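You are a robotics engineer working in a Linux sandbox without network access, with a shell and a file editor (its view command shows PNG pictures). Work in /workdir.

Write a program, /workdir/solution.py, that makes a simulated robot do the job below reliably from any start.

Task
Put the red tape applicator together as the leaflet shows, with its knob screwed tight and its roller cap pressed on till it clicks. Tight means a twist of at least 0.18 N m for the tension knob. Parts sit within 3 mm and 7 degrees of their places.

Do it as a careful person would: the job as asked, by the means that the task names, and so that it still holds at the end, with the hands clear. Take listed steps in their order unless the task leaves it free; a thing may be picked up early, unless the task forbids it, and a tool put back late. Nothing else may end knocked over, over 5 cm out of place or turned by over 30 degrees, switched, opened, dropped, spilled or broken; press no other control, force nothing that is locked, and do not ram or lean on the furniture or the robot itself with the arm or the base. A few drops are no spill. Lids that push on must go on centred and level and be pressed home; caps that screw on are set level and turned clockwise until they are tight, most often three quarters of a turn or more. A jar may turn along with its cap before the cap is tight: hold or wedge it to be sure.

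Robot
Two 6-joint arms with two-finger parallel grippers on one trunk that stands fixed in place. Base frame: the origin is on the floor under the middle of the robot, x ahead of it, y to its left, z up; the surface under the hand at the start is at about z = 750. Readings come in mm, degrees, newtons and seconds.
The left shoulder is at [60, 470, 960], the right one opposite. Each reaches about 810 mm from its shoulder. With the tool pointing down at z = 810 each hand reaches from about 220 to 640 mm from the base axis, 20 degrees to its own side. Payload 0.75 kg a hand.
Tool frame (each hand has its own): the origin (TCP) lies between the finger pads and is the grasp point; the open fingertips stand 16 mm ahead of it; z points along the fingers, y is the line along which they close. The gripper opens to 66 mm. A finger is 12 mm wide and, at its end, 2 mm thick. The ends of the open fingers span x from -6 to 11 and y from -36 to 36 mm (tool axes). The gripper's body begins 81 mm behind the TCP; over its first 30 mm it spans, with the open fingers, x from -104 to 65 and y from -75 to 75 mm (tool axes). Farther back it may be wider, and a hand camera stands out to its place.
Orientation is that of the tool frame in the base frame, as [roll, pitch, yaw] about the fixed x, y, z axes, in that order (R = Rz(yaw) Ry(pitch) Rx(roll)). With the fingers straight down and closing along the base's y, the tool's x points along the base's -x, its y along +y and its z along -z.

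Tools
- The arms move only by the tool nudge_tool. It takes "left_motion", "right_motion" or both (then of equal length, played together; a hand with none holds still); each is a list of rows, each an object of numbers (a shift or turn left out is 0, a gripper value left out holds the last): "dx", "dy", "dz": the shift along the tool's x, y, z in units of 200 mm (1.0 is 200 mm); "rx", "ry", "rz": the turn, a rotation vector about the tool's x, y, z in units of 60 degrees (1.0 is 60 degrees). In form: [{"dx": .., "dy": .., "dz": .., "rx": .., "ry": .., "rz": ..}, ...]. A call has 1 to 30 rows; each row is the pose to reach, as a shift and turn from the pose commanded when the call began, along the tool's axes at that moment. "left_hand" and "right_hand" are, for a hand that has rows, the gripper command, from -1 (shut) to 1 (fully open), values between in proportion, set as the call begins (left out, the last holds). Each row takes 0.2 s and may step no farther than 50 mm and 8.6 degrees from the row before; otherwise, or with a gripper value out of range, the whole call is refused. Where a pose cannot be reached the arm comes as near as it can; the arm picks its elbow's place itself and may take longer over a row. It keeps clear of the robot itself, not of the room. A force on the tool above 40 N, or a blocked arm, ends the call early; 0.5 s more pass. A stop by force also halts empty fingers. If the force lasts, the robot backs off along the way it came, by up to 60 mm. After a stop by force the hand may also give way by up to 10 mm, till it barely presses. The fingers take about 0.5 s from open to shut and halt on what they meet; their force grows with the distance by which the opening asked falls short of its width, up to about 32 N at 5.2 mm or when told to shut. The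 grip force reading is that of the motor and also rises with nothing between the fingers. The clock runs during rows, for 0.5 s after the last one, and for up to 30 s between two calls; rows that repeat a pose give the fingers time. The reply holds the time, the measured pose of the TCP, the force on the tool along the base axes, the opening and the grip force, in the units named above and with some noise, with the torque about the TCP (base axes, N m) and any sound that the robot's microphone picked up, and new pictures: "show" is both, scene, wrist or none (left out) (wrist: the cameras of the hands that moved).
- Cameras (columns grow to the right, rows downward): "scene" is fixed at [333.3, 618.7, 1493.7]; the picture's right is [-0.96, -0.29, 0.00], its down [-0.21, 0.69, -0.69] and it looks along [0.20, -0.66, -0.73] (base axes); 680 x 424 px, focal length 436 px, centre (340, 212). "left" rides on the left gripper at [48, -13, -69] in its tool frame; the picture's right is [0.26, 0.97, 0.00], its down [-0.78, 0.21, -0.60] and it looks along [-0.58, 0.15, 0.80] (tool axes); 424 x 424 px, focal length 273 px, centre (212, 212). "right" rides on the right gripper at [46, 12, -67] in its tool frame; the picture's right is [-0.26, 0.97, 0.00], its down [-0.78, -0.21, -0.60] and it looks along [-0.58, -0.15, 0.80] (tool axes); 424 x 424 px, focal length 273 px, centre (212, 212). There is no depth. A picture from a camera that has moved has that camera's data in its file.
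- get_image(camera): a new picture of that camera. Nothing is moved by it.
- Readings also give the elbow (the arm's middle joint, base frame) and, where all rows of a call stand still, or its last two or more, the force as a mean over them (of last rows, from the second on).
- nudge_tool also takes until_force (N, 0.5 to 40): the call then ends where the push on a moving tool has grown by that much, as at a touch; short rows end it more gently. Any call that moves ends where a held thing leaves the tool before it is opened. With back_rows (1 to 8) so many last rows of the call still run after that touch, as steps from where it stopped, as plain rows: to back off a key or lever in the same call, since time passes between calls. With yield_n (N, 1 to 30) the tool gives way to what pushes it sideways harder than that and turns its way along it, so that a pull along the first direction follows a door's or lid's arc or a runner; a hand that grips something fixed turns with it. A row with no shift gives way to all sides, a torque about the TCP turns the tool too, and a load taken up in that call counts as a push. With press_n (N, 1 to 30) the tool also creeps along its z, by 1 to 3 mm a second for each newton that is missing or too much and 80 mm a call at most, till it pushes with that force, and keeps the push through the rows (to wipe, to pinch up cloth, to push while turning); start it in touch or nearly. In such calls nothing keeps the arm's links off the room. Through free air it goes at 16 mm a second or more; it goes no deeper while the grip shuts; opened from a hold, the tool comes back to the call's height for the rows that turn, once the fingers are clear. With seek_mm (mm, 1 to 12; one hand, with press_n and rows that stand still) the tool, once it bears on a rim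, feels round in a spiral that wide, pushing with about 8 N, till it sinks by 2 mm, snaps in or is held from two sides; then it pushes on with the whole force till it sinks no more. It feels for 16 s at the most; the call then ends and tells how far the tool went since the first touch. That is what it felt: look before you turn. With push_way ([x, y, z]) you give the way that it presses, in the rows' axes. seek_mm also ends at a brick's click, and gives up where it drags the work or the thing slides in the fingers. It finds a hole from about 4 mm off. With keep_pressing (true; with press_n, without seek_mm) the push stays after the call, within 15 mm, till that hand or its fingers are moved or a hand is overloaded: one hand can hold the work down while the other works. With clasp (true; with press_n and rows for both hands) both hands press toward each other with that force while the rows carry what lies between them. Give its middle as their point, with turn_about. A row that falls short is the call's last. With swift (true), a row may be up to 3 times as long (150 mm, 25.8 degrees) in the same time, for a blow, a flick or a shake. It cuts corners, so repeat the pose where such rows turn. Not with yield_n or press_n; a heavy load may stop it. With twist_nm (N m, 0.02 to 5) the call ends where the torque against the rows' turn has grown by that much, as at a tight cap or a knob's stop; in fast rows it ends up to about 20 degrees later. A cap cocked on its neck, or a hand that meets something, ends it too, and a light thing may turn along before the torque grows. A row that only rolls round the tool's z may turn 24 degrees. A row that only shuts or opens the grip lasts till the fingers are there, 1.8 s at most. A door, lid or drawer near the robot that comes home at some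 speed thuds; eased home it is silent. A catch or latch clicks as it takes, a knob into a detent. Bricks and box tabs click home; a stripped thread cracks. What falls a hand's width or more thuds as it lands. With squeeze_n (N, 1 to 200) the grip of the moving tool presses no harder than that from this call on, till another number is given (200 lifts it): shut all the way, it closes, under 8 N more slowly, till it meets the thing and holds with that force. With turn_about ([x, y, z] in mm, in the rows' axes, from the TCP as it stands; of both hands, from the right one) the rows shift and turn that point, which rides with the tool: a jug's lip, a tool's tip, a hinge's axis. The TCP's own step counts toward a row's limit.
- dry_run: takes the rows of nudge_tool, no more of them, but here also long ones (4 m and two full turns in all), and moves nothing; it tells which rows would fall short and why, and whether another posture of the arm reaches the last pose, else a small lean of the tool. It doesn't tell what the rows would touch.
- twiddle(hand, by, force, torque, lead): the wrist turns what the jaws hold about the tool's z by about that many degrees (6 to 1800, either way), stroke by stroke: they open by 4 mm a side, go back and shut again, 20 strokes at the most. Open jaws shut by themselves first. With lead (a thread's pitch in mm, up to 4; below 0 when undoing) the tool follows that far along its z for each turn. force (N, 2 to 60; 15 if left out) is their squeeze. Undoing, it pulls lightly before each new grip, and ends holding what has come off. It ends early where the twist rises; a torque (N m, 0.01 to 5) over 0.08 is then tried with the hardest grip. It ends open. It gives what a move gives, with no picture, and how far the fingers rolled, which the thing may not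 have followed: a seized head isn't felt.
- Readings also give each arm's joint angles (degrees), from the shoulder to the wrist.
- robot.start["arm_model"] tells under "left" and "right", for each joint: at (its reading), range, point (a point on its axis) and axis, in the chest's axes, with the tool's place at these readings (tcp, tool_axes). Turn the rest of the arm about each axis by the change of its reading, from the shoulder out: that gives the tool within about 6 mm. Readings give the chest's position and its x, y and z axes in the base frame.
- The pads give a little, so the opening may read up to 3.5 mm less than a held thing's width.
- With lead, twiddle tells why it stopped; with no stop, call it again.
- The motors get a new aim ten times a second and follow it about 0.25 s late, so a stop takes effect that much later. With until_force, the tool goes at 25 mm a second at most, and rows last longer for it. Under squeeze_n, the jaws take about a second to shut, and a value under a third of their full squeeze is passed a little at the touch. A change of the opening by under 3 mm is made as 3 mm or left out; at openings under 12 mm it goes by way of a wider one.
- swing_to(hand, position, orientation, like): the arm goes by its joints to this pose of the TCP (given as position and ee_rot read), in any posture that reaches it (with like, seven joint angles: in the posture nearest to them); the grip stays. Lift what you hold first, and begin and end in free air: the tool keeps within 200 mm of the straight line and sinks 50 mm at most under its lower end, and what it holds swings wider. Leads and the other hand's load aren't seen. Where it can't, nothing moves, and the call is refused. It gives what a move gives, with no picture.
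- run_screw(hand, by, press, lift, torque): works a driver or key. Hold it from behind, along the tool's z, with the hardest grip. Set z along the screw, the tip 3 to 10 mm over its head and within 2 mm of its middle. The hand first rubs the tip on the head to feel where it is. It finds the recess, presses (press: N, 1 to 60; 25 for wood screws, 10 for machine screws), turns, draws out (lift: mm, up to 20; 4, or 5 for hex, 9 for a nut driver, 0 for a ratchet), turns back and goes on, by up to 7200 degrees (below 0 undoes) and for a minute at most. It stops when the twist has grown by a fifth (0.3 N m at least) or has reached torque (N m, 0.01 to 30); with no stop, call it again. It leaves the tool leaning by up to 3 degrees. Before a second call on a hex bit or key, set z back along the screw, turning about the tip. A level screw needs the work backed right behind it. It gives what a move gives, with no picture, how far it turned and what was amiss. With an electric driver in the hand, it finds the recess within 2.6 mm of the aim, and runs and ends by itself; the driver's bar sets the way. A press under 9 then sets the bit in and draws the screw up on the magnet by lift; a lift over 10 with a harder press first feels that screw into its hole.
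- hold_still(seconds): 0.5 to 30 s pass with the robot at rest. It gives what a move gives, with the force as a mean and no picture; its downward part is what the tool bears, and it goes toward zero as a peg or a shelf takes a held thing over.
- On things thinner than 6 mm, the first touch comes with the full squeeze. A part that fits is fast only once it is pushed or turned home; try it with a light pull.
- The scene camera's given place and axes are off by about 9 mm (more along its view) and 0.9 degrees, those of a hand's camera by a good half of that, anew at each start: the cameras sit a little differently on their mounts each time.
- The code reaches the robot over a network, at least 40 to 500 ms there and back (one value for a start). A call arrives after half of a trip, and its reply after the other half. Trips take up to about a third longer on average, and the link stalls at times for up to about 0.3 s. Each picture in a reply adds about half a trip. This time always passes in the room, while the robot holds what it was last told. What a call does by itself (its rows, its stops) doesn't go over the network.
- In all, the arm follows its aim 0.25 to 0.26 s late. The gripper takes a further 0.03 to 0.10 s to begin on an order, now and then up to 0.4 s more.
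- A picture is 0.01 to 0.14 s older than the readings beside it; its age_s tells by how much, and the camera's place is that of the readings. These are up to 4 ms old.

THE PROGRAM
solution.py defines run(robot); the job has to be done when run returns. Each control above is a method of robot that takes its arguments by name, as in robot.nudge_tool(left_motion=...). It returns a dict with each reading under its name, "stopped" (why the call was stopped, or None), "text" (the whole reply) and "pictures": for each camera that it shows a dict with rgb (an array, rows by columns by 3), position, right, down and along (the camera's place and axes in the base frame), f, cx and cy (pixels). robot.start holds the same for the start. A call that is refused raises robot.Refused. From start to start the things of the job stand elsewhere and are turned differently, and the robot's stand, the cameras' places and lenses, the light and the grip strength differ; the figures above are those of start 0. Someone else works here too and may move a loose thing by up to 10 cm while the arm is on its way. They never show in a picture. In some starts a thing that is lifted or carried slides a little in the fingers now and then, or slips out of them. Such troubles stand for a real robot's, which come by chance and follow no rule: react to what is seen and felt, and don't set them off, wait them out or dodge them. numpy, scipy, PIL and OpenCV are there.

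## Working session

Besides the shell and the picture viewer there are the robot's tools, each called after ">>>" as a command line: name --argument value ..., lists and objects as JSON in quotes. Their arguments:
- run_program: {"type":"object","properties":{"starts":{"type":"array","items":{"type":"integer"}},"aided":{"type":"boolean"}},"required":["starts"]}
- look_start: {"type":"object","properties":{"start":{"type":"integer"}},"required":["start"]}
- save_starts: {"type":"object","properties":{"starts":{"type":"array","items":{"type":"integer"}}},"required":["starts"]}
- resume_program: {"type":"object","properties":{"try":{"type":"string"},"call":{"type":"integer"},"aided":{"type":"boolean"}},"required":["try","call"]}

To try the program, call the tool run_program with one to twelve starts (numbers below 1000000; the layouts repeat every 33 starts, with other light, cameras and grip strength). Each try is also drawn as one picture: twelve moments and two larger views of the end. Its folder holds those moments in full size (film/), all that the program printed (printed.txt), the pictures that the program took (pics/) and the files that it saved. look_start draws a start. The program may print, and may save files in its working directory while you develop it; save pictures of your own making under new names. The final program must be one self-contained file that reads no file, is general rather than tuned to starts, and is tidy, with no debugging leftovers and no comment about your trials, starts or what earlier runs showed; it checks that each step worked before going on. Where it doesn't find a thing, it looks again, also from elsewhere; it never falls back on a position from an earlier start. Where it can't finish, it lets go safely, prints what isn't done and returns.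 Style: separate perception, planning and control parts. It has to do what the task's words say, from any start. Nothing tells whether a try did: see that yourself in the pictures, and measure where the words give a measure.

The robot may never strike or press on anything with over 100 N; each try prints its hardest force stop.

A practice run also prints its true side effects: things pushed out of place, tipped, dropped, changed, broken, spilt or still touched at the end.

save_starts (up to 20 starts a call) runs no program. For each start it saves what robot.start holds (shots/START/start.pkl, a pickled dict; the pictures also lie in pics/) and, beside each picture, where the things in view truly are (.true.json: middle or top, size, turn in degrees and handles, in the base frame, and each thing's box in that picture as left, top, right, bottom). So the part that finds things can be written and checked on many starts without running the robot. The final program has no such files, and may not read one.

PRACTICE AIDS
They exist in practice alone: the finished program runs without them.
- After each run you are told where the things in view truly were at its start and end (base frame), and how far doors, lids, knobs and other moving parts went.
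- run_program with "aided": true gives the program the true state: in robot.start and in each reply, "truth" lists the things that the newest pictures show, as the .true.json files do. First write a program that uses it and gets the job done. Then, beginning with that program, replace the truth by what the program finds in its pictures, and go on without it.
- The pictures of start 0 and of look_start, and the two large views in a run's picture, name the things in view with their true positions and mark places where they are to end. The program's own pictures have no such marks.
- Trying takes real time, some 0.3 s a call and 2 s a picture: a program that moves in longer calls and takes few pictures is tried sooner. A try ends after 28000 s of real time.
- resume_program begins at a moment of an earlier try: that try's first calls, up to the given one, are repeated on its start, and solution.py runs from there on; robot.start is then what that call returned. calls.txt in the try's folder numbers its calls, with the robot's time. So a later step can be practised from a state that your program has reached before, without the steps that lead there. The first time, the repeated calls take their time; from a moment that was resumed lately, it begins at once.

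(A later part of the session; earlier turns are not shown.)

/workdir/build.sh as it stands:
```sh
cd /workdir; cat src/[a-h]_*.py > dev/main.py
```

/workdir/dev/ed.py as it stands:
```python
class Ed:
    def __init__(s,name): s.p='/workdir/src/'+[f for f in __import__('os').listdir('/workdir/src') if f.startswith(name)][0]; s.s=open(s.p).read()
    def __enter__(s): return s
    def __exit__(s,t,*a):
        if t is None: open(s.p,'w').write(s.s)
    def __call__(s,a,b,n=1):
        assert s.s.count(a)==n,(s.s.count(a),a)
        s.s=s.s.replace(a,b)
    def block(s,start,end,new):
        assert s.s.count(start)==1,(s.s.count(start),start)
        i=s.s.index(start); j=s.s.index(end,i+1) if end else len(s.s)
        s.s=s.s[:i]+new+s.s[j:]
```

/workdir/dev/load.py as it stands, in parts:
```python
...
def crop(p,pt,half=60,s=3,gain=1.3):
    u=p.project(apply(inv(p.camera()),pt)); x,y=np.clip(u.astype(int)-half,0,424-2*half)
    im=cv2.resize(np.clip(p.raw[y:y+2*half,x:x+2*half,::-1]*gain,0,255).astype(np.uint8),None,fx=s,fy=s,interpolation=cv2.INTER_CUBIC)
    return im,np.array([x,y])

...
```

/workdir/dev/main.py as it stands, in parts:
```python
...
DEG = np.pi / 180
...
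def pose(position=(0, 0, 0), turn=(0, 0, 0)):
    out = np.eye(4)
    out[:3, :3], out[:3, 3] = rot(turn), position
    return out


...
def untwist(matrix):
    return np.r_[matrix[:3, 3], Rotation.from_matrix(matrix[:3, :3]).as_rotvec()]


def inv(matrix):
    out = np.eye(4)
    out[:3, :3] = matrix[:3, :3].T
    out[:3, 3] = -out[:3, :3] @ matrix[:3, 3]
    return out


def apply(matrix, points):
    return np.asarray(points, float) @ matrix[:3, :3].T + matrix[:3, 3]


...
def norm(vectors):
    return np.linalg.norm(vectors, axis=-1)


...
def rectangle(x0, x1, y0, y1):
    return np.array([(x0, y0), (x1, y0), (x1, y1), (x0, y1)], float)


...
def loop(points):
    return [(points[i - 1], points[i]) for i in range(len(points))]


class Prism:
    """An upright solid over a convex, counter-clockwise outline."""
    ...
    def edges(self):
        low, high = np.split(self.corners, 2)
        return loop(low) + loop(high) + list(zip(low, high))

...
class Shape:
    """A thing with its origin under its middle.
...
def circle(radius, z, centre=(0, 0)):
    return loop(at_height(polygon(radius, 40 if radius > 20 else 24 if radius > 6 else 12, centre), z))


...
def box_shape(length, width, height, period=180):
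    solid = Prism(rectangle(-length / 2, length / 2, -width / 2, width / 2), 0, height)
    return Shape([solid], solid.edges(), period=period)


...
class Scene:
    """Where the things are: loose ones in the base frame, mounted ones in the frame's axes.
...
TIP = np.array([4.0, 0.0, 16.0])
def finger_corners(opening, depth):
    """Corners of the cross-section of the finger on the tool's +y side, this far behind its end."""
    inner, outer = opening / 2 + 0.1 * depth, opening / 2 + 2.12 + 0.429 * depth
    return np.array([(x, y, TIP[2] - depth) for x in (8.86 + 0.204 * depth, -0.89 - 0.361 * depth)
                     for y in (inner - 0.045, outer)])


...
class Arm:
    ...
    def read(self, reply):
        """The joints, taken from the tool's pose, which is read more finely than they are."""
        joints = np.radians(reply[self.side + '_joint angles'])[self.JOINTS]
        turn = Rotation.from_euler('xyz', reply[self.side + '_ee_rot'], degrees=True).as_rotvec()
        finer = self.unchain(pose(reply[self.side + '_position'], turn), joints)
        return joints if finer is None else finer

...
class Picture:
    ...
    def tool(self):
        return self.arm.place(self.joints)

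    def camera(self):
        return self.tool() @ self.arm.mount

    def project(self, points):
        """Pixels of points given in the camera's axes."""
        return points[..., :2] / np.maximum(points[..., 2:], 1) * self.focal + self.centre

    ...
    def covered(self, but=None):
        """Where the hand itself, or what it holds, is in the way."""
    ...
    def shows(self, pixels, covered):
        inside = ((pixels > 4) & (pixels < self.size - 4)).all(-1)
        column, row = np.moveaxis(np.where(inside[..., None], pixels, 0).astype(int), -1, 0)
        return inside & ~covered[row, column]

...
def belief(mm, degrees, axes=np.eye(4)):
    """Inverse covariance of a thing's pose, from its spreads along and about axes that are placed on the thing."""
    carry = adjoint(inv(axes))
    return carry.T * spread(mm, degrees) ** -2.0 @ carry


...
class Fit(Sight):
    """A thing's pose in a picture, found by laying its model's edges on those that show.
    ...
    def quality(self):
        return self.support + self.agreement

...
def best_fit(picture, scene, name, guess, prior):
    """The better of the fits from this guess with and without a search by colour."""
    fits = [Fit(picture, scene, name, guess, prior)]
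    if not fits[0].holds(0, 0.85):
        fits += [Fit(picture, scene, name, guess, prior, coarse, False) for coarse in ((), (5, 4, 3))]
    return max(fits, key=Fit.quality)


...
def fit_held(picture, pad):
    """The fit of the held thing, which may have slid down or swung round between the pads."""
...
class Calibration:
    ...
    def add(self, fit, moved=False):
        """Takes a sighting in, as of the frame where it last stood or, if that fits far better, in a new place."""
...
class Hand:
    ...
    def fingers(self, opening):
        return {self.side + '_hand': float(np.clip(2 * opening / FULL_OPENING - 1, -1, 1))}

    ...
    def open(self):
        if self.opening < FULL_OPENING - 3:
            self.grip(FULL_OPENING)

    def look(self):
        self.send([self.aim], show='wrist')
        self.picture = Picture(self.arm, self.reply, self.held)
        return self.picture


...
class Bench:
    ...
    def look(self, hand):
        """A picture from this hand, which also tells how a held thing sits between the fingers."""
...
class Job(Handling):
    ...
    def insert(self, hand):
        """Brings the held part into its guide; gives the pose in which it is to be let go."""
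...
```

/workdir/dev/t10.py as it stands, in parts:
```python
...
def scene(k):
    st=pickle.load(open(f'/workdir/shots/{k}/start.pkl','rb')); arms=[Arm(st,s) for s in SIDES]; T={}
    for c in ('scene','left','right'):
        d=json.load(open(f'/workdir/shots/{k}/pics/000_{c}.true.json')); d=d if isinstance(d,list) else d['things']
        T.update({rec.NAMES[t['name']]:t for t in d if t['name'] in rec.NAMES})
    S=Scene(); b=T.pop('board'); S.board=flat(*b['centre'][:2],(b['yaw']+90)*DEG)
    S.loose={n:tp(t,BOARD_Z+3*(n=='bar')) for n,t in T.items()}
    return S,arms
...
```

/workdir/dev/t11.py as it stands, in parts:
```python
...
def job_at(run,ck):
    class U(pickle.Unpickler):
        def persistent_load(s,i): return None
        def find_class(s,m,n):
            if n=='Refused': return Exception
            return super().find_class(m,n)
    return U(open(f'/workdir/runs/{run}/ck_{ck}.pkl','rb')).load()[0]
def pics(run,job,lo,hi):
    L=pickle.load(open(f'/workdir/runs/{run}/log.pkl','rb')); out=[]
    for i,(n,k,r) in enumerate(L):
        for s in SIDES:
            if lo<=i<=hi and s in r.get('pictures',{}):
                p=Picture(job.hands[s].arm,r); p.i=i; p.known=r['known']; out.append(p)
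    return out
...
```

View /workdir/v/a.png

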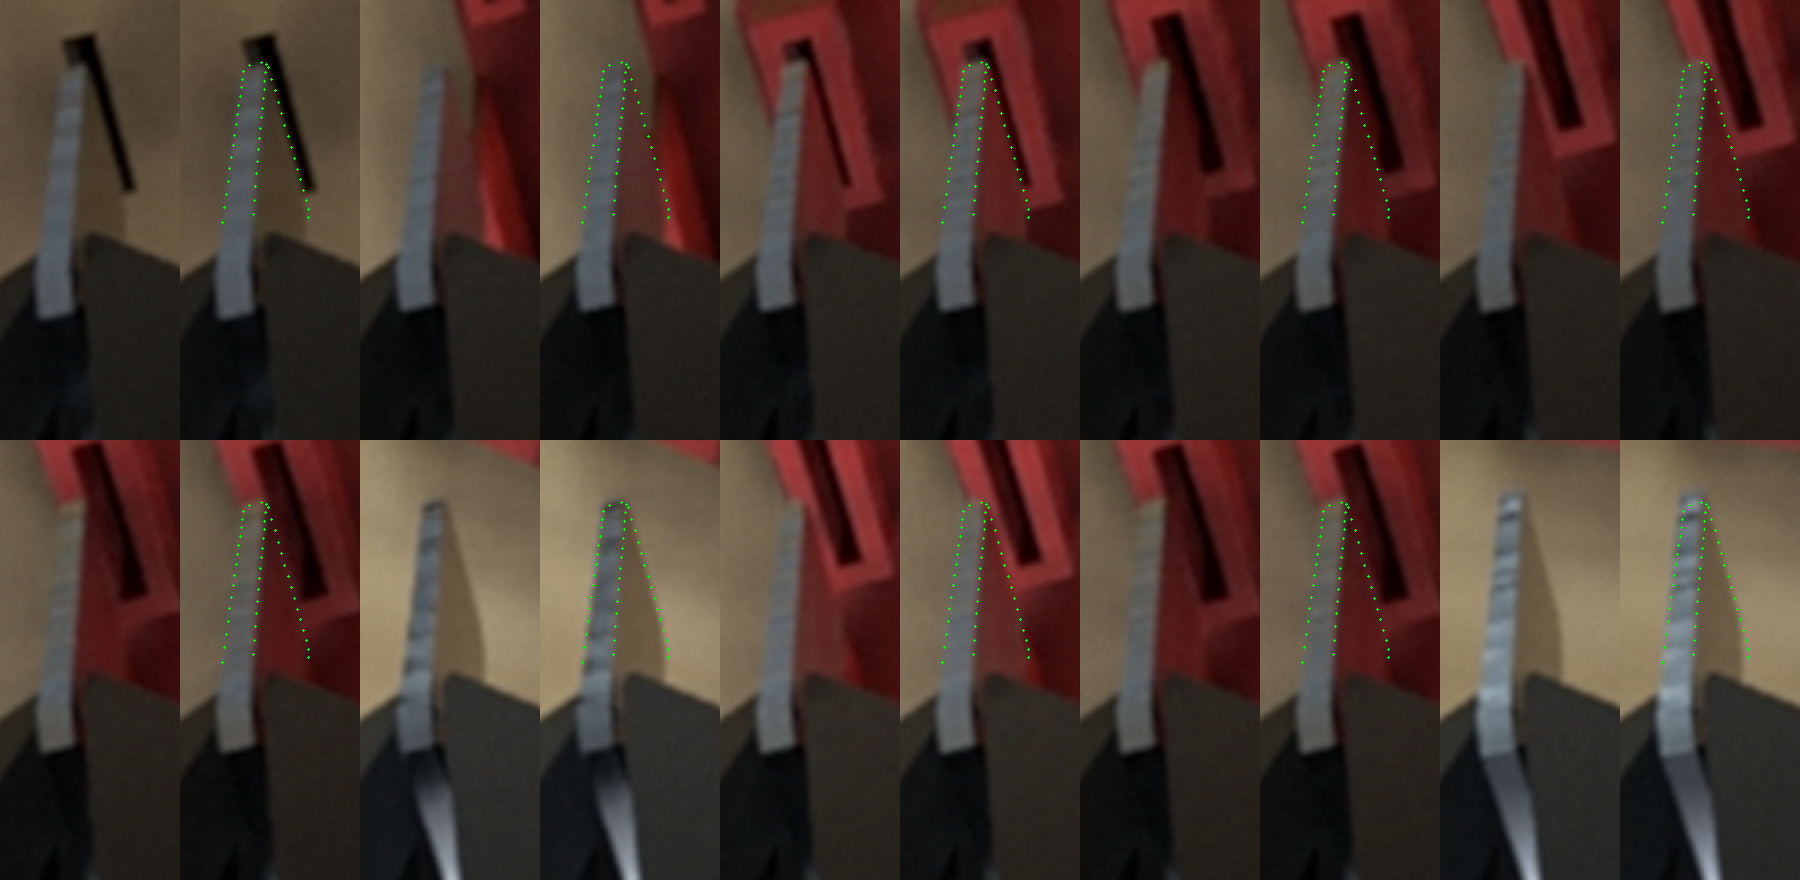

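```bash
cd /workdir && cat > dev/t36.py <<'E'
from t11 import *
import glob,re
from multiprocessing import Pool
def do(run):
    out=[]; txt=open(f'/workdir/runs/{run}/out.txt').read().split('\n')
    looks=[int(l.split()[0]) for l in txt if 'in hand' in l]; grips=[int(l.split()[0]) for l in txt if 'gripped' in l]+[9999]
    cks=[int(l.split()[0]) for l in txt if l.endswith('ck put_on')]; done=set()
    for ck in cks:
        nxt=min(g for g in grips if g>ck)
        if nxt in done: continue
        done.add(nxt)
        job=job_at(run,ck); h=[h for h in job.hands.values() if h.held][0]; held=h.held
        for p in pics(run,job,ck+1,nxt):
            if p.i not in looks or p.arm is not h.arm: continue
            p.held=held; f=fit_held(p,h.pinch.pad); s=Fit(p,Scene(),held[0],p.tool()@held[1],belief(0.05,0.05),(),False)
            F=inv(p.tool())@f.place; d=(F-held[1])[:3,3]
            out.append((held[0],norm(d),f'{run} {p.i} {held[0]} stay {s.quality():.2f} new {f.quality():.2f} {d.round(1)} {(untwist(F@inv(held[1]))[3:]/DEG).round(1)}',s.quality(),f.quality()))
            if f.quality()>s.quality()+0.5 and f.quality()>1: held=(held[0],F)
    return out
if __name__=='__main__':
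    runs=[d.split('/')[-1] for p in sys.argv[1:] for d in sorted(glob.glob(f'/workdir/runs/{p}*'))]
    R=sum(Pool(6).map(do,runs),[])
    for n,d,t,s,q in sorted(R):
        if d>0.9 or q-s>0.3 or s<1.1: print(t)
    print(len(R))
E
cd dev; nproc; OMP_NUM_THREADS=1 python3 t36.py 026 027
```

```text
2
027_start8 531 bar stay 1.34 new 1.80 [0.1 0.2 0.2] [-0.2  0.5 -1.3]
027_start15 469 bar stay 0.87 new 1.11 [ 0.5 -0.   0.1] [0.1 0.8 0.2]
027_start15 488 bar stay 1.23 new 1.79 [ 0.8 -0.3  0.1] [ 0.3  1.3 -0.6]
026_start7 454 bar stay 1.83 new 1.94 [0.3 0.1 0.9] [-0.2  0.4  0.5]
027_start15 495 bar stay 1.44 new 1.76 [1.  0.3 0.4] [-0.3  0.7  0.5]
027_start17 507 bar stay 0.85 new 1.81 [-0.3  0.7  1.1] [-0.7 -1.4 -0. ]
027_start8 541 bar stay 1.19 new 1.78 [-1.1 -0.4 -0.8] [ 0.4 -0.9 -0.4]
026_start7 445 bar stay 1.00 new 2.00 [-1.3  0.3  0.7] [-0.4 -0.9 -0.1]
027_start17 512 bar stay 1.18 new 1.85 [-1.2 -1.1  0.3] [ 1.2 -0.9  0. ]
027_start11 476 bar stay 1.14 new 1.84 [-1.4 -0.7 -0.9] [ 0.7 -0.9  0.2]
027_start17 497 bar stay 1.89 new 1.71 [ 1.6 -0.   1.3] [0.  0.8 0.7]
027_start15 445 bar stay 1.85 new 1.82 [2.6 1.2 0.8] [-1.   2.3 -0.2]
026_start10 417 bar stay 1.01 new 1.91 [-3.  -1.1 -0.1] [ 0.8 -2.3 -0.7]
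026_start6 431 bar stay 1.12 new 1.89 [-3.8 -1.1 -0.2] [ 0.7 -2.8 -0.7]
027_start8 494 cap stay 1.67 new 1.94 [ 0.6  0.  -0.8] [0.1 0.9 0. ]
026_start6 402 cap stay 1.01 new 1.88 [ 0.7  0.1 -0.8] [0. 1. 0.]
027_start17 463 cap stay 1.69 new 1.88 [ 0.4  0.1 -1. ] [ 0.2 -0.1 -0. ]
027_start15 409 cap stay 1.41 new 1.67 [ 0.7  0.1 -1.2] [0.1 0.3 0. ]
027_start11 441 cap stay 1.85 new 1.85 [ 0.7  0.2 -1.3] [-0.   0.4  0. ]
027_start11 436 cap stay 1.69 new 1.82 [ 0.8  0.2 -1.4] [-0.1  0.2  0. ]
027_start17 473 cap stay 1.41 new 1.86 [ 0.8  0.1 -1.5] [-0.   0.3 -0. ]
027_start8 499 cap stay 1.26 new 1.87 [ 0.9  0.3 -1.5] [ 0.   0.4 -0. ]
027_start17 466 cap stay 1.55 new 2.00 [ 0.8  0.1 -1.6] [-0.1  0.3 -0. ]
027_start15 412 cap stay 0.54 new 1.87 [ 1.2  0.4 -2.2] [0.1 0.8 0.1]
027_start14 211 collar stay 1.34 new 1.65 [0.1 0.1 0.2] [-0.2  1.6  0.1]
027_start8 287 collar stay 0.94 new 1.87 [0.4 0.  0. ] [-0.1  4.7 -0.1]
027_start17 535 grip stay 1.36 new 1.46 [ 0.   0.1 -0.9] [-0.1 -0.2 -0. ]
026_start9 434 grip stay 1.44 new 1.58 [ 0.1 -0.   1.1] [-0.3  0.1 -0. ]
027_start17 539 grip stay 1.08 new 1.56 [ 0.4  0.3 -1.5] [-0.2  0.1  0.2]
026_start6 459 grip stay 1.60 new 1.65 [ 0.1  0.2 -1.9] [ 0.5 -0.2  0.1]
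027_start15 534 grip stay 0.81 new 1.63 [ 1.8 -0.1  1. ] [ 0.7  0.9 -0.7]
027_start17 542 grip stay 0.97 new 1.61 [ 0.3  0.3 -2. ] [-0.1 -0.3  0.2]
027_start8 566 grip stay 0.58 new 1.39 [ 0.5 -0.7  1.9] [1.4 0.6 0.3]
026_start7 484 grip stay 0.59 new 1.57 [ 0.5 -0.5  2.1] [ 0.4 -0.4  0.6]
027_start8 323 knob stay 1.10 new 1.11 [-0.1 -0.1  0.2] [ 0.4 -0.1 -0.9]
027_start17 293 knob stay 1.00 new 1.29 [ 0.2 -0.1 -0.1] [-0.   0.3  2.6]
026_start8 307 knob stay 1.07 new 1.28 [ 0.1 -0.1 -0.1] [0.4 0.2 1.2]
027_start17 297 knob stay 1.01 new 1.07 [-0.1 -0.   0.2] [-0.1  0.2  0.8]
027_start8 326 knob stay 0.95 new 1.19 [ 0.3 -0.1 -0. ] [ 0.2  0.6 -0.4]
027_start17 302 knob stay 0.85 new 1.05 [ 0.2 -0.3 -0.4] [0.2 1.5 0.8]
027_start8 319 knob stay 0.70 new 1.02 [ 1.  -0.  -0.8] [-0.1  2.7  0.1]
026_start14 276 knob stay 0.15 new 1.14 [ 0.6 -0.2  3.5] [ 0.4  2.8 -1.4]
027_start11 114 ring stay 0.12 new 1.87 [ 0.8 -0.1  3.2] [-0.2  0.7  0. ]
027_start16 131 ring stay 0.26 new 1.76 [0.  0.1 3.7] [-0.9 -0.4  0.1]
026_start8 463 roller stay 0.94 new 0.98 [-0.   0.   0.2] [-0.  -0.5  0. ]
027_start17 442 roller stay 0.94 new 1.83 [ 1.1 -0.  -0.3] [0.2 1.5 0.1]
026_start8 455 roller stay 0.98 new 1.00 [-1.   0.  -0.7] [0.  2.1 0.1]
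026_start8 437 roller stay 0.69 new 1.92 [ 0.2 -0.2  1.3] [0.4 0.1 0.1]
026_start8 459 roller stay 0.94 new 1.08 [-2.   0.1 -0.7] [0.  1.8 0.2]
026_start8 453 roller stay 0.24 new 1.02 [ 42.7  -0.2 -28.5] [ 0.2 79.9 -0.1]
026_start8 231 tape stay 0.40 new 1.82 [2.1 0.  4.1] [-0.1  3.  -0.2]
210
```

```bash
cd /workdir && python3 - <<'E'
import sys; sys.path.insert(0,'dev')
from ed import Ed
with Ed('c') as r:
    r("for x in (8.86 + 0.204 * depth, -0.89 - 0.361 * depth)","for x in (finger_front(depth), -0.89 - 0.361 * depth)")
    r("def finger_corners(","def finger_front(depth):\n    return 8.86 + 0.204 * depth\n\n\ndef finger_corners(")
with Ed('d') as r:
    r("x > FINGER_FRONT[0] + FINGER_FRONT[1] * (TIP[2] - z).clip(0, 15)","x > finger_front((TIP[2] - z).clip(0, 15))")
with Ed('b') as r:
    r('''def knob_shape():''','''def bar_shape():
    """Its short edges count several times, as they alone show how it sits in the fingers."""
    solid = Prism(rectangle(-9.8, 9.8, -1.45, 1.45), 0, 60)
    return Shape([solid], solid.edges() + 3 * [(a, b) for a, b in solid.edges() if norm(b - a) < 3], period=360)


def knob_shape():''')
    r("'bar': box_shape(19.6, 2.9, 60, 360),","'bar': bar_shape(),")
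    r("def box_shape(length, width, height, period=180):","def box_shape(length, width, height):")
    r("return Shape([solid], solid.edges(), period=period)","return Shape([solid], solid.edges(), period=180)")
with Ed('g') as r:
    r("    def look(self, hand):","    def look(self, hand, known=True):")
    r("fit = fit_held(picture, hand.pinch.pad)","fit = fit_held(picture, hand.pinch.pad, known)")
    r("        self.look(hand)\n\n    def set_down","        self.look(hand, known=False)\n\n    def set_down")
E
sh build.sh; cd dev; W=bar,grip OMP_NUM_THREADS=1 python3 t37.py 026 027 2>&1 | sort -k2,2 -s | tail -30
```

```text
026_10 bar | 1.78 [ 0.6 -0.1 -3.8][-0.   0.7 -0.2] | 1.77
026_12 bar | 1.74 [-1.5 -0.5 -0.2][ 0.5 -1.4 -0.2] | 1.87
026_6 bar | 1.91 [-2.5 -0.6  1.8][ 0.6 -3.2 -0.1] | 1.86
026_7 bar | 1.75 [ 0.3  0.  -3.7][-0.1  0.7 -0.2] | 1.87 [-2.2 -0.   4.8] | 1.73
026_9 bar | 1.78 [-1.  -0.4  1.7][ 0.3 -0.6 -0.2] | 1.83
027_11 bar | 1.84 [ 0.5 -0.  -3.2][-0.1  0.5 -0.2] | 1.78 | 1.83 | 1.54 [-0.2 -0.2 -4.8]
027_15 bar | 1.83 [ 0.7  0.1 -3.4][-0.1  0.7 -0.2] | 1.21 | 1.76 | 1.42 | 1.35 | 1.28 | 1.66 | 1.58 | 1.45 | 1.60 | 1.63 | 1.50
027_17 bar | 1.79 [-1.5 -0.3  1.8][ 0.3 -1.3 -0. ] | 1.80 | 1.76 | 1.75 [-0.1  0.6 -0.1] | 1.54 [-0.8 -0.5 -1.4]
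027_8 bar | 1.70 [-0.7 -0.2 -0.5][ 0.2 -0.8 -0.2] | 1.20 | 1.42 | 1.77 [-0.2 -0.2 -3.5]
026_10 grip | 1.64 [ 0.3 -0.1 -0.5][ 0.4 -0.1  0.2] | 1.66
026_12 grip | 1.56 [-0.1  0.2 -2. ][ 0.4 -0.8  0.1] | 1.62
026_6 grip | 1.63 [-0.3  0.3 -0.4][-0.3 -0.4 -0.3] | 1.53
026_7 grip | 1.58 [-0.1  0.1 -0.8][-1.  -0.4 -0.3] | 1.52 [ 1.  -0.4  2.8]
026_9 grip | 1.42 [ 0.5  0.3 -2.6][0.2 0.5 0.5] | 1.37
027_11 grip | 1.62 [ 0.5 -0.  -0.5][0.2 0.9 0.2] | 1.60 | 1.66 | 1.59
027_15 grip | 1.67 [-0.1  0.1 -1.4][ 0.3 -0.3 -0.5]
027_15 grip | 1.61 [-0.2  0.3 -0.5][-0.4 -0.7  0.3] | 1.64 [ 1.8 -0.1  1.3] | 1.44 | 1.45
027_17 grip | 1.66 [ 1.   0.1 -0.8][ 0.   0.4 -0.1] | 1.40 | 1.51 | 1.57
027_8 grip | 1.56 [-1.   1.2 -1.2][-1.6 -0.6 -0. ] | 1.57 | 1.47 [ 0.4 -0.7  1.8] | 1.63
```

```bash
cd /workdir && cat > dev/t38.py <<'E'
from t11 import *
ims=[]
for run in ('026_start10','026_start12','026_start6','026_start7','026_start9','027_start11','027_start15','027_start17','027_start8'):
    txt=open(f'/workdir/runs/{run}/out.txt').read().split('\n')
    k=[i for i,l in enumerate(txt) if 'MOUNT bar' in l][0]
    ck=[int(l.split()[0]) for l in txt[k:] if l.endswith('ck put_on')][0]
    job=job_at(run,ck); h=job.hands['right']; p=pics(run,job,ck,ck)[0]; p.held=('bar',inv(h.hold))
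    f=Fit(p,Scene(),'bar',p.tool()@inv(h.hold),belief(0.001,0.001),())
    im,o=crop(p,apply(f.place,(0,0,35)),60,7,2.2); 
    for z in (0,10,20,30,40,50,60):
      for x in (-9.8,9.8):
        for y in (-1.45,1.45):
          u=(p.project(apply(inv(p.camera())@f.place,(x,y,z)))-o)*7; cv2.circle(im,(int(u[0]),int(u[1])),2,(0,255,0) if z<60 else (0,0,255),-1)
    ims.append(im[:,320:520])
cv2.imwrite('/workdir/v/a.png',np.hstack(ims))
E
cd dev; OMP_NUM_THREADS=1 python3 t38.py
```

```text
(no output)
```

View /workdir/v/a.png

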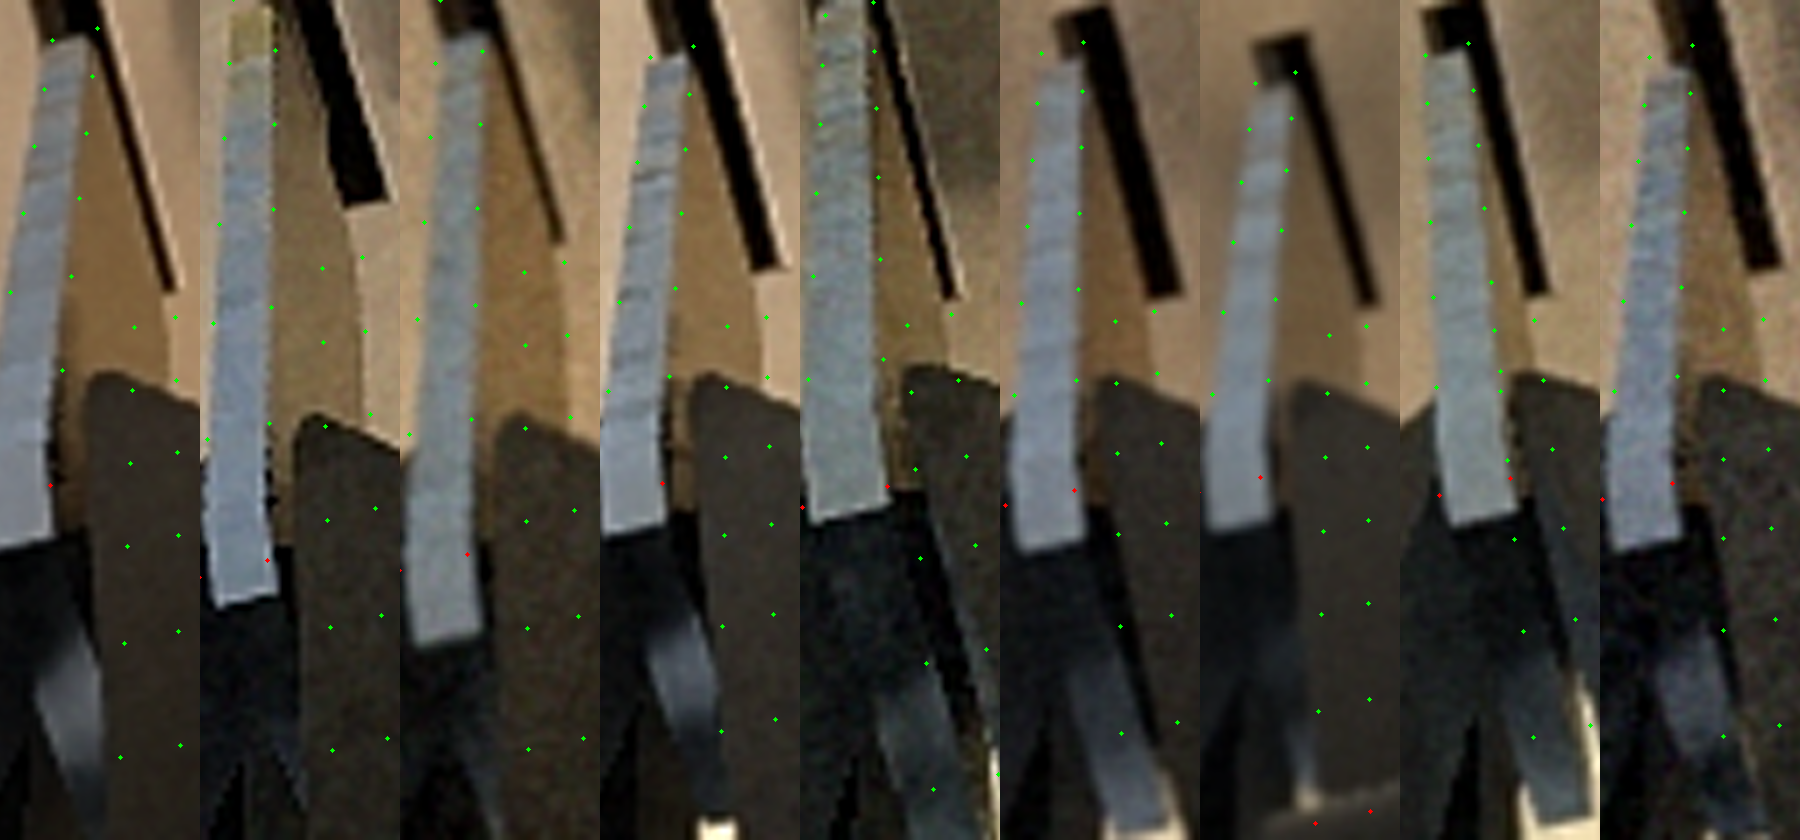

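```bash
cd /workdir && cat > dev/t39.py <<'E'
from t11 import *
import glob
c=[]
for run in ('026_start10','026_start12','026_start6','026_start7','026_start9','027_start11','027_start15','027_start17','027_start8'):
    cks=sorted(int(f.split('_')[-1][:-4]) for f in glob.glob(f'/workdir/runs/{run}/ck_*.pkl'))
    job=job_at(run,cks[2]); B=job.scene.loose['bar']
    for p in pics(run,job,20,440):
        e=inv(B)@p.camera(); eye=e[:3,3]-(0,0,40); u=p.project(apply(inv(p.camera())@B,np.array([(0,0,60),(0,0,20)])))
        if p.shows(u,p.covered()).all() and p.known.get('bar') and norm(np.array(p.known['bar']['centre'][:2])-B[:2,3])<15:
            c.append((abs(eye[1])/norm(eye)**2,p,B))
c.sort(key=lambda x:-x[0]); ims=[]
for _,p,B in c[:6]:
    im,o=crop(p,apply(B,(0,0,45)),37,8,1.8)
    for z in (20,60):
      for x in (-9.8,9.8):
          u=(p.project(apply(inv(p.camera())@B,(x,0,z)))-o)*8; cv2.circle(im,(int(u[0]),int(u[1])),2,(0,255,0) if x<0 else (0,0,255),-1)
    ims.append(im)
cv2.imwrite('/workdir/v/a.png',np.vstack([np.hstack(ims[:3]),np.hstack(ims[3:])]))
E
cd dev; OMP_NUM_THREADS=1 python3 t39.py
```

```text
(no output)
```

View /workdir/v/a.png

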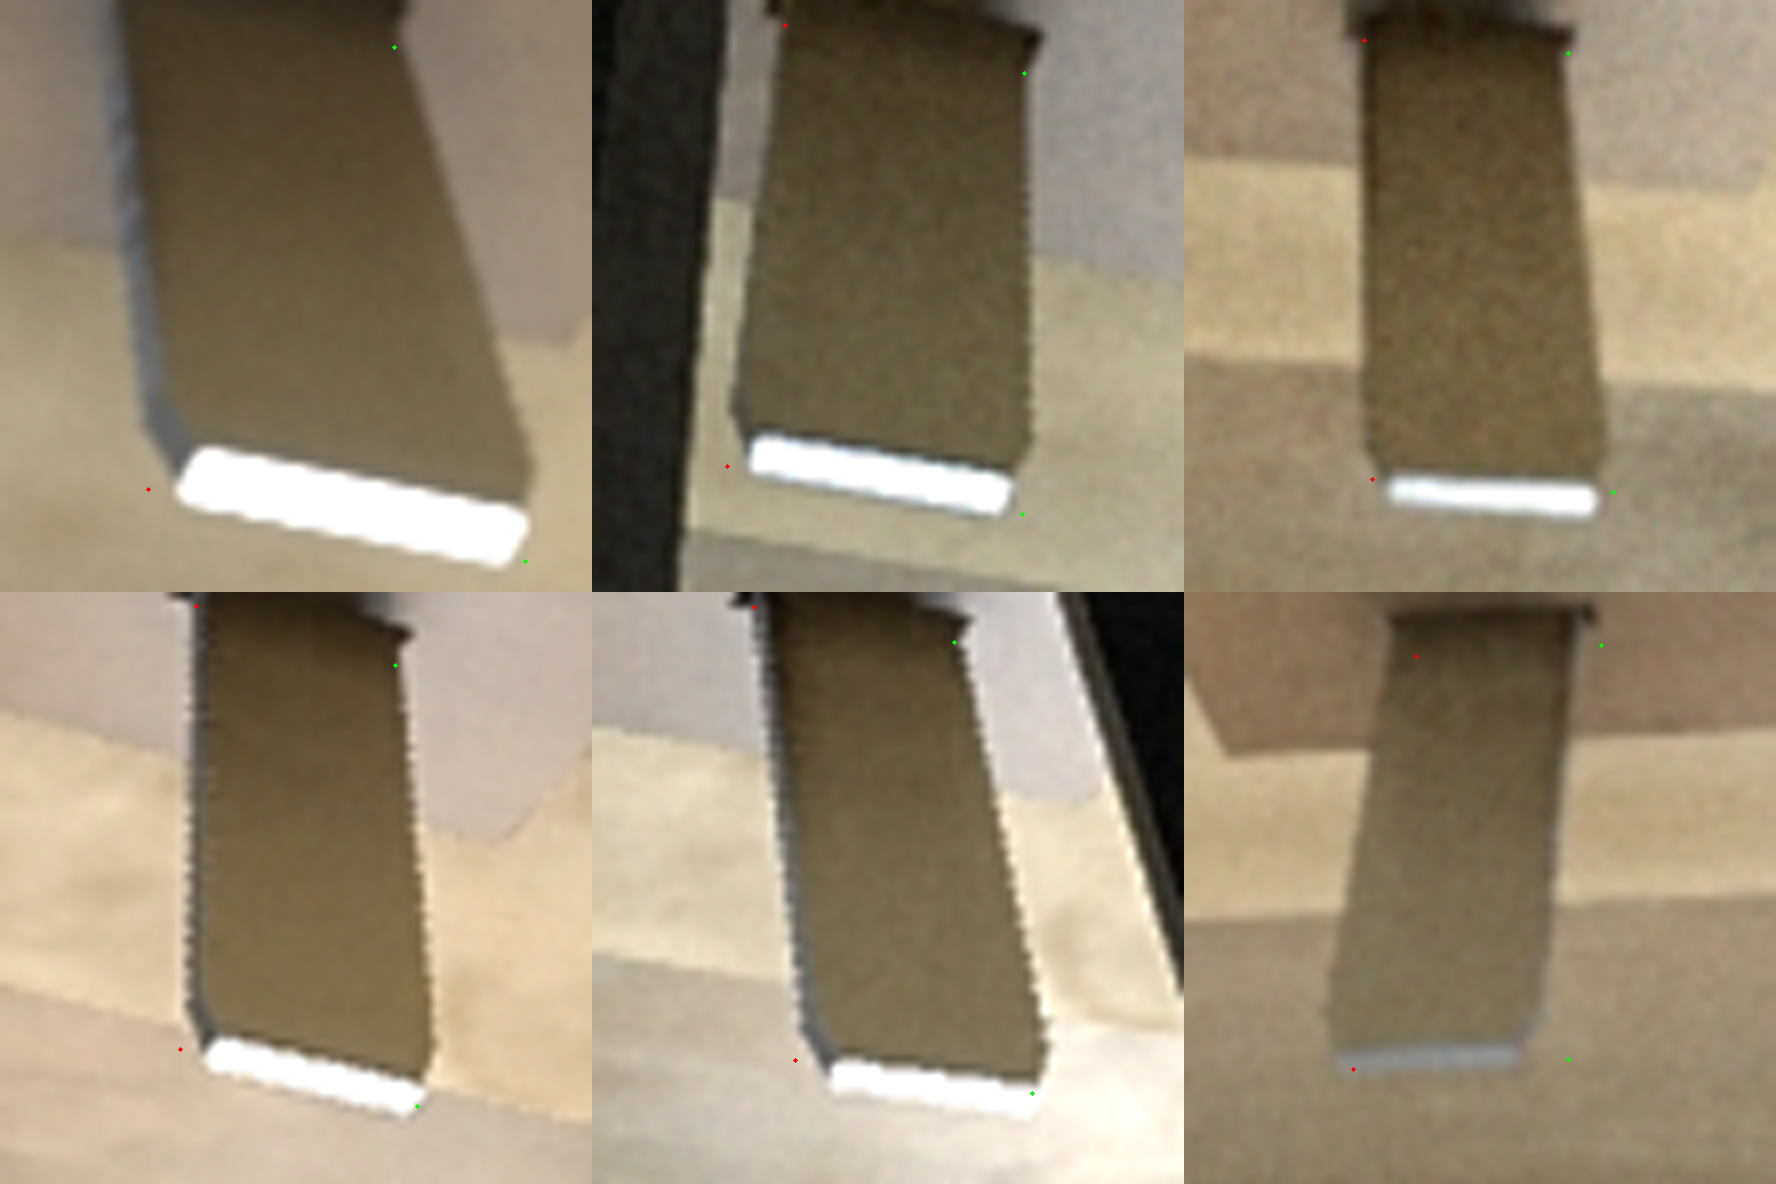

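```bash
cd /workdir && python3 - <<'E'
import sys; sys.path.insert(0,'dev')
from ed import Ed
with Ed('b') as r:
    r.block('def bar_shape():','def knob_shape','''def bar_shape():
    """The edges across its ends count several times, as they alone show how it sits in the fingers."""
    face = [(8.3, 0), (9.8, 4), (9.8, 56), (8.3, 60), (-8.3, 60), (-9.8, 56), (-9.8, 4), (-8.3, 0)]
    near, far = (np.array([(x, y, z) for x, z in face]) for y in (-1.45, 1.45))
    across = [(near[k], far[k]) for k in (0, 1, 3, 4, 6, 7)]
    solids = [Prism(rectangle(-x, x, -1.45, 1.45), z, 60 - z) for x, z in face[:2]]
    return Shape(solids, loop(near) + loop(far) + 4 * across, period=360)


''')
E
sh build.sh; cd dev; W=bar OMP_NUM_THREADS=1 python3 t37.py 026 027 2>&1 | sort -k2,2 -s | tail -30; grep -h "seated\|lower -2" ../runs/02[67]*/out.txt | head -0
```

```text
026_10 bar | 1.61 [ 1.   0.  -1.3][-0.1  0.9 -0. ] | 1.89
026_12 bar | 1.88 [ 0.  -0.2 -0.3][0.2 0.2 0.1] | 1.98
026_6 bar | 1.77 [-0.5 -0.2  0.1][ 0.2 -0.6  0.1] | 1.76
026_7 bar | 1.81 [-0.2 -0.2  0.8][ 0.2 -0.9  0.1] | 1.92 [-1.2  0.1  1.8] | 1.93 [-0.4 -0.1  3.3]
026_9 bar | 1.82 [ 0.5 -0.3 -0.3][ 0.2  0.9 -0. ] | 1.79
027_11 bar | 1.64 [-0.  -0.2 -0.6][ 0.1 -0.5 -0.1] | 1.65 | 1.81 | 1.51
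027_15 bar | 1.86 [ 0.7 -0.1 -0.4][0.  0.4 0. ] | 1.40 | 1.57 | 1.57 [0.2 0.4 1.4] | 1.32 | 1.49 | 1.91 [ 0.9 -0.2 -3.2] | 1.61 | 1.51 | 1.93 | 1.48 | 1.83 [ 1.3  0.3 -0.6]
027_17 bar | 1.88 [ 0.2 -0.2  0.1][0.1 0.8 0.1] | 1.87 | 1.80 | 1.50 [-2.3  0.4  7.1] | 1.72 [-0.2 -0.7 -3. ]
027_8 bar | 1.73 [-0.  -0.1 -0.5][ 0.  -0.2 -0.1] | 1.63 | 1.69 | 1.49
```

```bash
cd /workdir && cat > dev/t40.py <<'E'
from t11 import *
ims=[]
for run in ('026_start7','027_start17'):
    txt=open(f'/workdir/runs/{run}/out.txt').read().split('\n')
    k=[i for i,l in enumerate(txt) if 'MOUNT bar' in l][0]; k2=[i for i,l in enumerate(txt) if 'MOUNT grip' in l][0]
    ck=[int(l.split()[0]) for l in txt[k:] if l.endswith('ck put_on')][0]
    looks=[int(l.split()[0]) for l in txt[k:k2] if 'in hand' in l]
    job=job_at(run,ck); h=job.hands['right']
    for p in pics(run,job,ck,looks[-1]):
      if p.i in looks:
        im,o=crop(p,apply(p.tool()@inv(h.hold),(0,0,35)),60,7,2.2); im=im[:,320:540].copy()
        cv2.putText(im,str(p.i),(5,25),0,0.8,(0,255,255),2)
        for y in range(0,840,50): cv2.line(im,(0,y),(12,y),(0,255,0),1)
        ims.append(im)
    print(*[l[:110] for l in txt[k:k2] if 'feel' in l or 'lower' in l],sep='\n')
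cv2.imwrite('/workdir/v/a.png',np.hstack(ims))
E
cd dev; OMP_NUM_THREADS=1 python3 t40.py
```

```text
462    feel [0.0 0.0] [-0.5 -0.5 -4.8] (1.70 -0.50 3.50)
507    feel 0 (1.51 -2.71 -1.41) (1.00 2.00 12.70)
508    feel 2 (1.82 -1.86 -1.21) (7.00 7.80 -0.30)
509    feel 2 (1.13 2.07 -3.02) (8.30 7.10 -0.80)
510    feel -2 (1.03 2.27 -3.02) (7.30 7.40 -1.00)
512    feel -2 (1.33 1.85 -7.84) (-8.00 -8.70 1.30)
514   lower -2 [-0.2 0.0 -1.5] (-7.40 -9.90 3.00)
```

View /workdir/v/a.png

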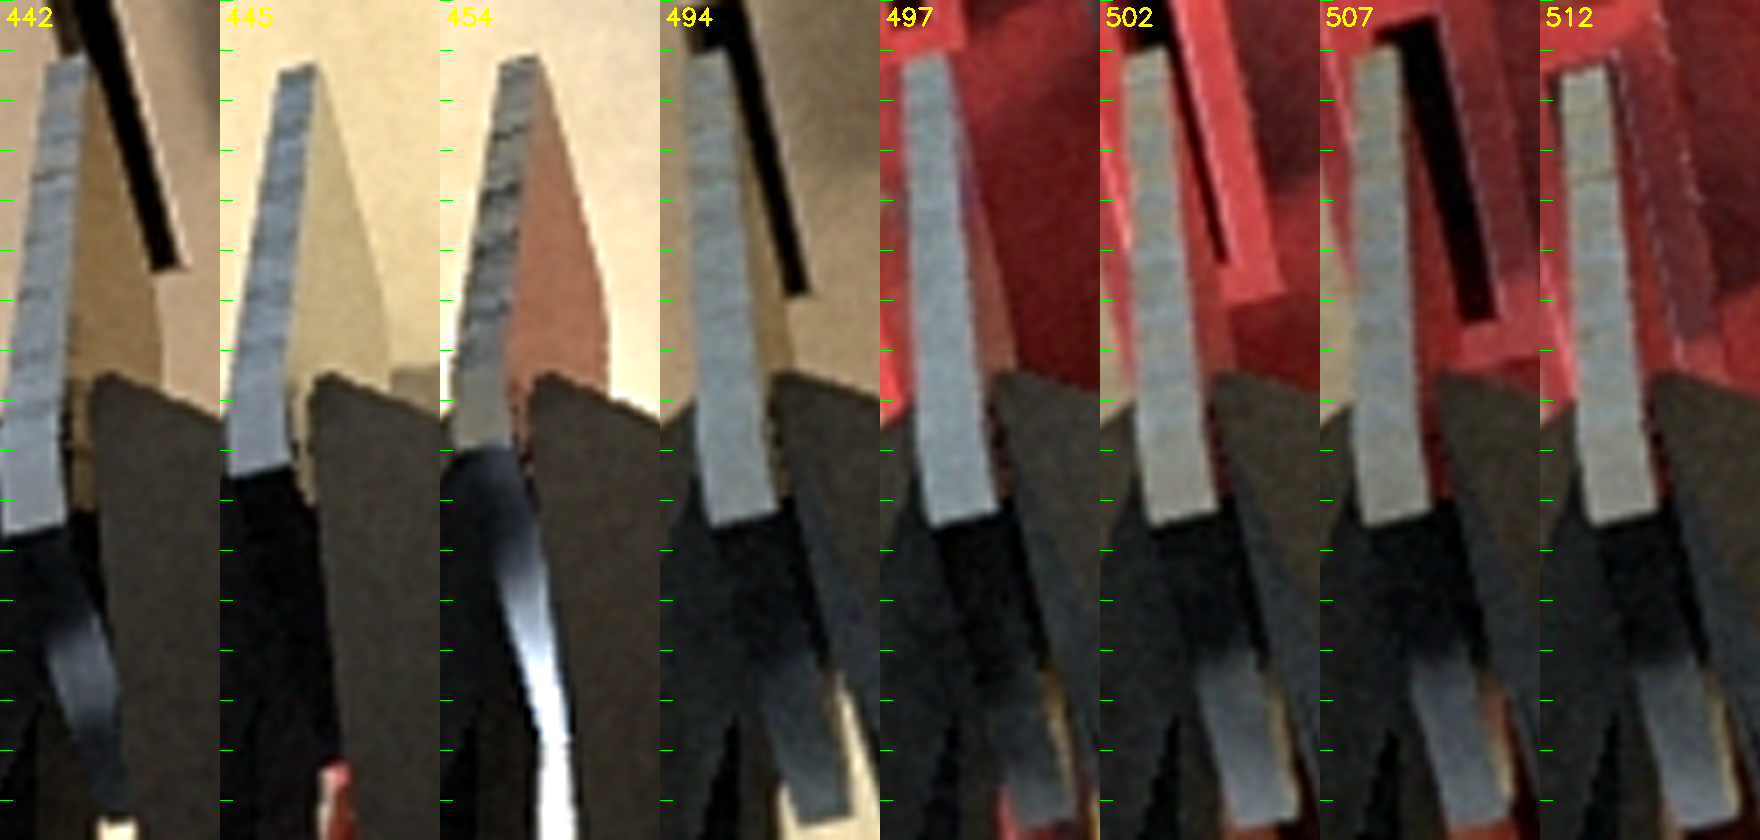

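```bash
cd /workdir && python3 - <<'E'
import sys; sys.path.insert(0,'dev')
from ed import Ed
with Ed('d') as r:
    r.block('def fit_held(','def tape_offset','''def fit_held(picture, pad, known):
    """The fit of the held thing; it has slid down or swung round between the pads only if that shows clearly."""
    name, held = picture.held
    axes, firm = inv(held) @ pose(pad), 0.3 if name == 'bar' else 1
    loose = belief((1.5, 0.3 * firm, 1.5), (0.7 * firm, 2, firm), axes)

    def guess(slide, swing):
        return picture.tool() @ pose(pad + (0, 0, slide), (0, swing * DEG, 0)) @ pose(-pad) @ held

    def pixels(fit):
        return picture.project(apply(inv(fit.camera) @ fit.place, fit.shape.corners))

    if known:
        best = Fit(picture, Scene(), name, guess(0, 0), belief(0.15, (0.4, 0.2, 0.4), axes), (), False)
    else:
        best = best_fit(picture, Scene(), name, guess(0, 0), loose)
    for good, options in ((1.55, product((0, 4, 8, -4), (0, 7, -7))), (1, product((0, 7, -7), range(-90, 91, 9)))):
        if best.quality() < good:
            other = max((Fit(picture, Scene(), name, guess(*option), loose, (5, 4, 3), False) for option in options),
                        key=lambda fit: fit.quality() * (fit.count > 20))
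            if other.quality() > best.quality() + (0.35 if known else 0.1) and norm(pixels(other) - pixels(best)).max() > 3:
                best = other
    return best


''')
E
sh build.sh; cd dev; W=bar,cap,knob,roller,grip,ring,tape OMP_NUM_THREADS=1 python3 t37.py 026 027 2>&1 | sort -k2,2 -s | awk -F'|' '{s=0; for(i=3;i<=NF;i++) if ($i ~ /\[/ || $i+0<1.3) s=1; if (s) print}'
```

```text
026_7 bar | 1.81 [-0.2 -0.2  0.8][ 0.2 -0.9  0.1] | 1.25 [-0.5  0.3  0.1] | 1.66
027_15 bar | 1.86 [ 0.7 -0.1 -0.4][0.  0.4 0. ] | 1.40 | 1.57 | 1.44 [0.3 0.5 0. ] | 1.40 [-0.1 -0.5 -0. ] | 1.42 [ 1.6  0.4 -2.2] | 1.76 | 1.74 | 1.60 | 1.92 [-0.  -0.5  0. ] | 1.51 | 1.38
027_17 bar | 1.88 [ 0.2 -0.2  0.1][0.1 0.8 0.1] | 1.91 | 1.82 | 1.86 [-0.   0.8  0. ] | 1.59 [-0.2 -0.6 -0. ]
027_15 cap | 1.95 [ 0.5 -0.2  0.2][ 0.3 -0.4 -0. ] | 1.57 | 1.07 | 1.16
026_7 grip | 1.58 [-0.1  0.1 -0.8][-1.  -0.4 -0.3] | 1.44 [-0.1 -0.8  0.1]
027_15 grip | 1.61 [-0.2  0.3 -0.5][-0.4 -0.7  0.3] | 1.64 [ 1.8 -0.1  1.3] | 1.44 | 1.47
027_8 grip | 1.56 [-1.   1.2 -1.2][-1.6 -0.6 -0. ] | 1.58 | 1.46 [ 0.4 -0.7  1.9] | 1.59
026_14 knob | 1.77 [-0.8  0.1  0. ][-0.4 -0.8 -0.4] | 1.14 [ 0.5 -0.1  3.9]
026_8 knob | 1.77 [-0.2  0.1  0.5][-0.2 -0.5 -0.9] | 1.04
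027_17 knob | 1.86 [ 0.6 -0.  -0.3][ 0.2  0.2 -0.3] | 1.05 | 0.95 | 0.98
027_8 knob | 1.75 [-0.   0.1  0.2][-0.5 -0.6 -0.9] | 0.79 | 1.03 | 1.03
027_11 ring | 1.82 [-0.7  0.   0.5][ 0.  -0.2  0.3] | 1.89 [ 0.8 -0.1  3.3] | 1.79 | 1.81
027_16 ring | 1.88 [-1.  0. -0.][-0.1 -0.8  0.1] | 1.71 | 1.73 [-0.   0.1  3.6] | 1.73
026_8 roller | 1.91 [0.2 0.2 0.1][-0.4 -0.1  0. ] | 0.94 | 1.10 [ 41.1  -0.4 -27.7] | 1.04 | 1.17 | 0.98
026_8 tape | 1.79 [ 0.2 -0.2  0.4][-0.2 -0.2 -0.1] | 1.86 | 1.96 [2.2 0.1 4.4] | 1.87 | 1.82
027_11 tape | 1.79 [0.2 0.  0.1][0.1 0.3 0.3] | 1.76 [-0.3  0.2  0.6] | 1.91 | 1.88
```

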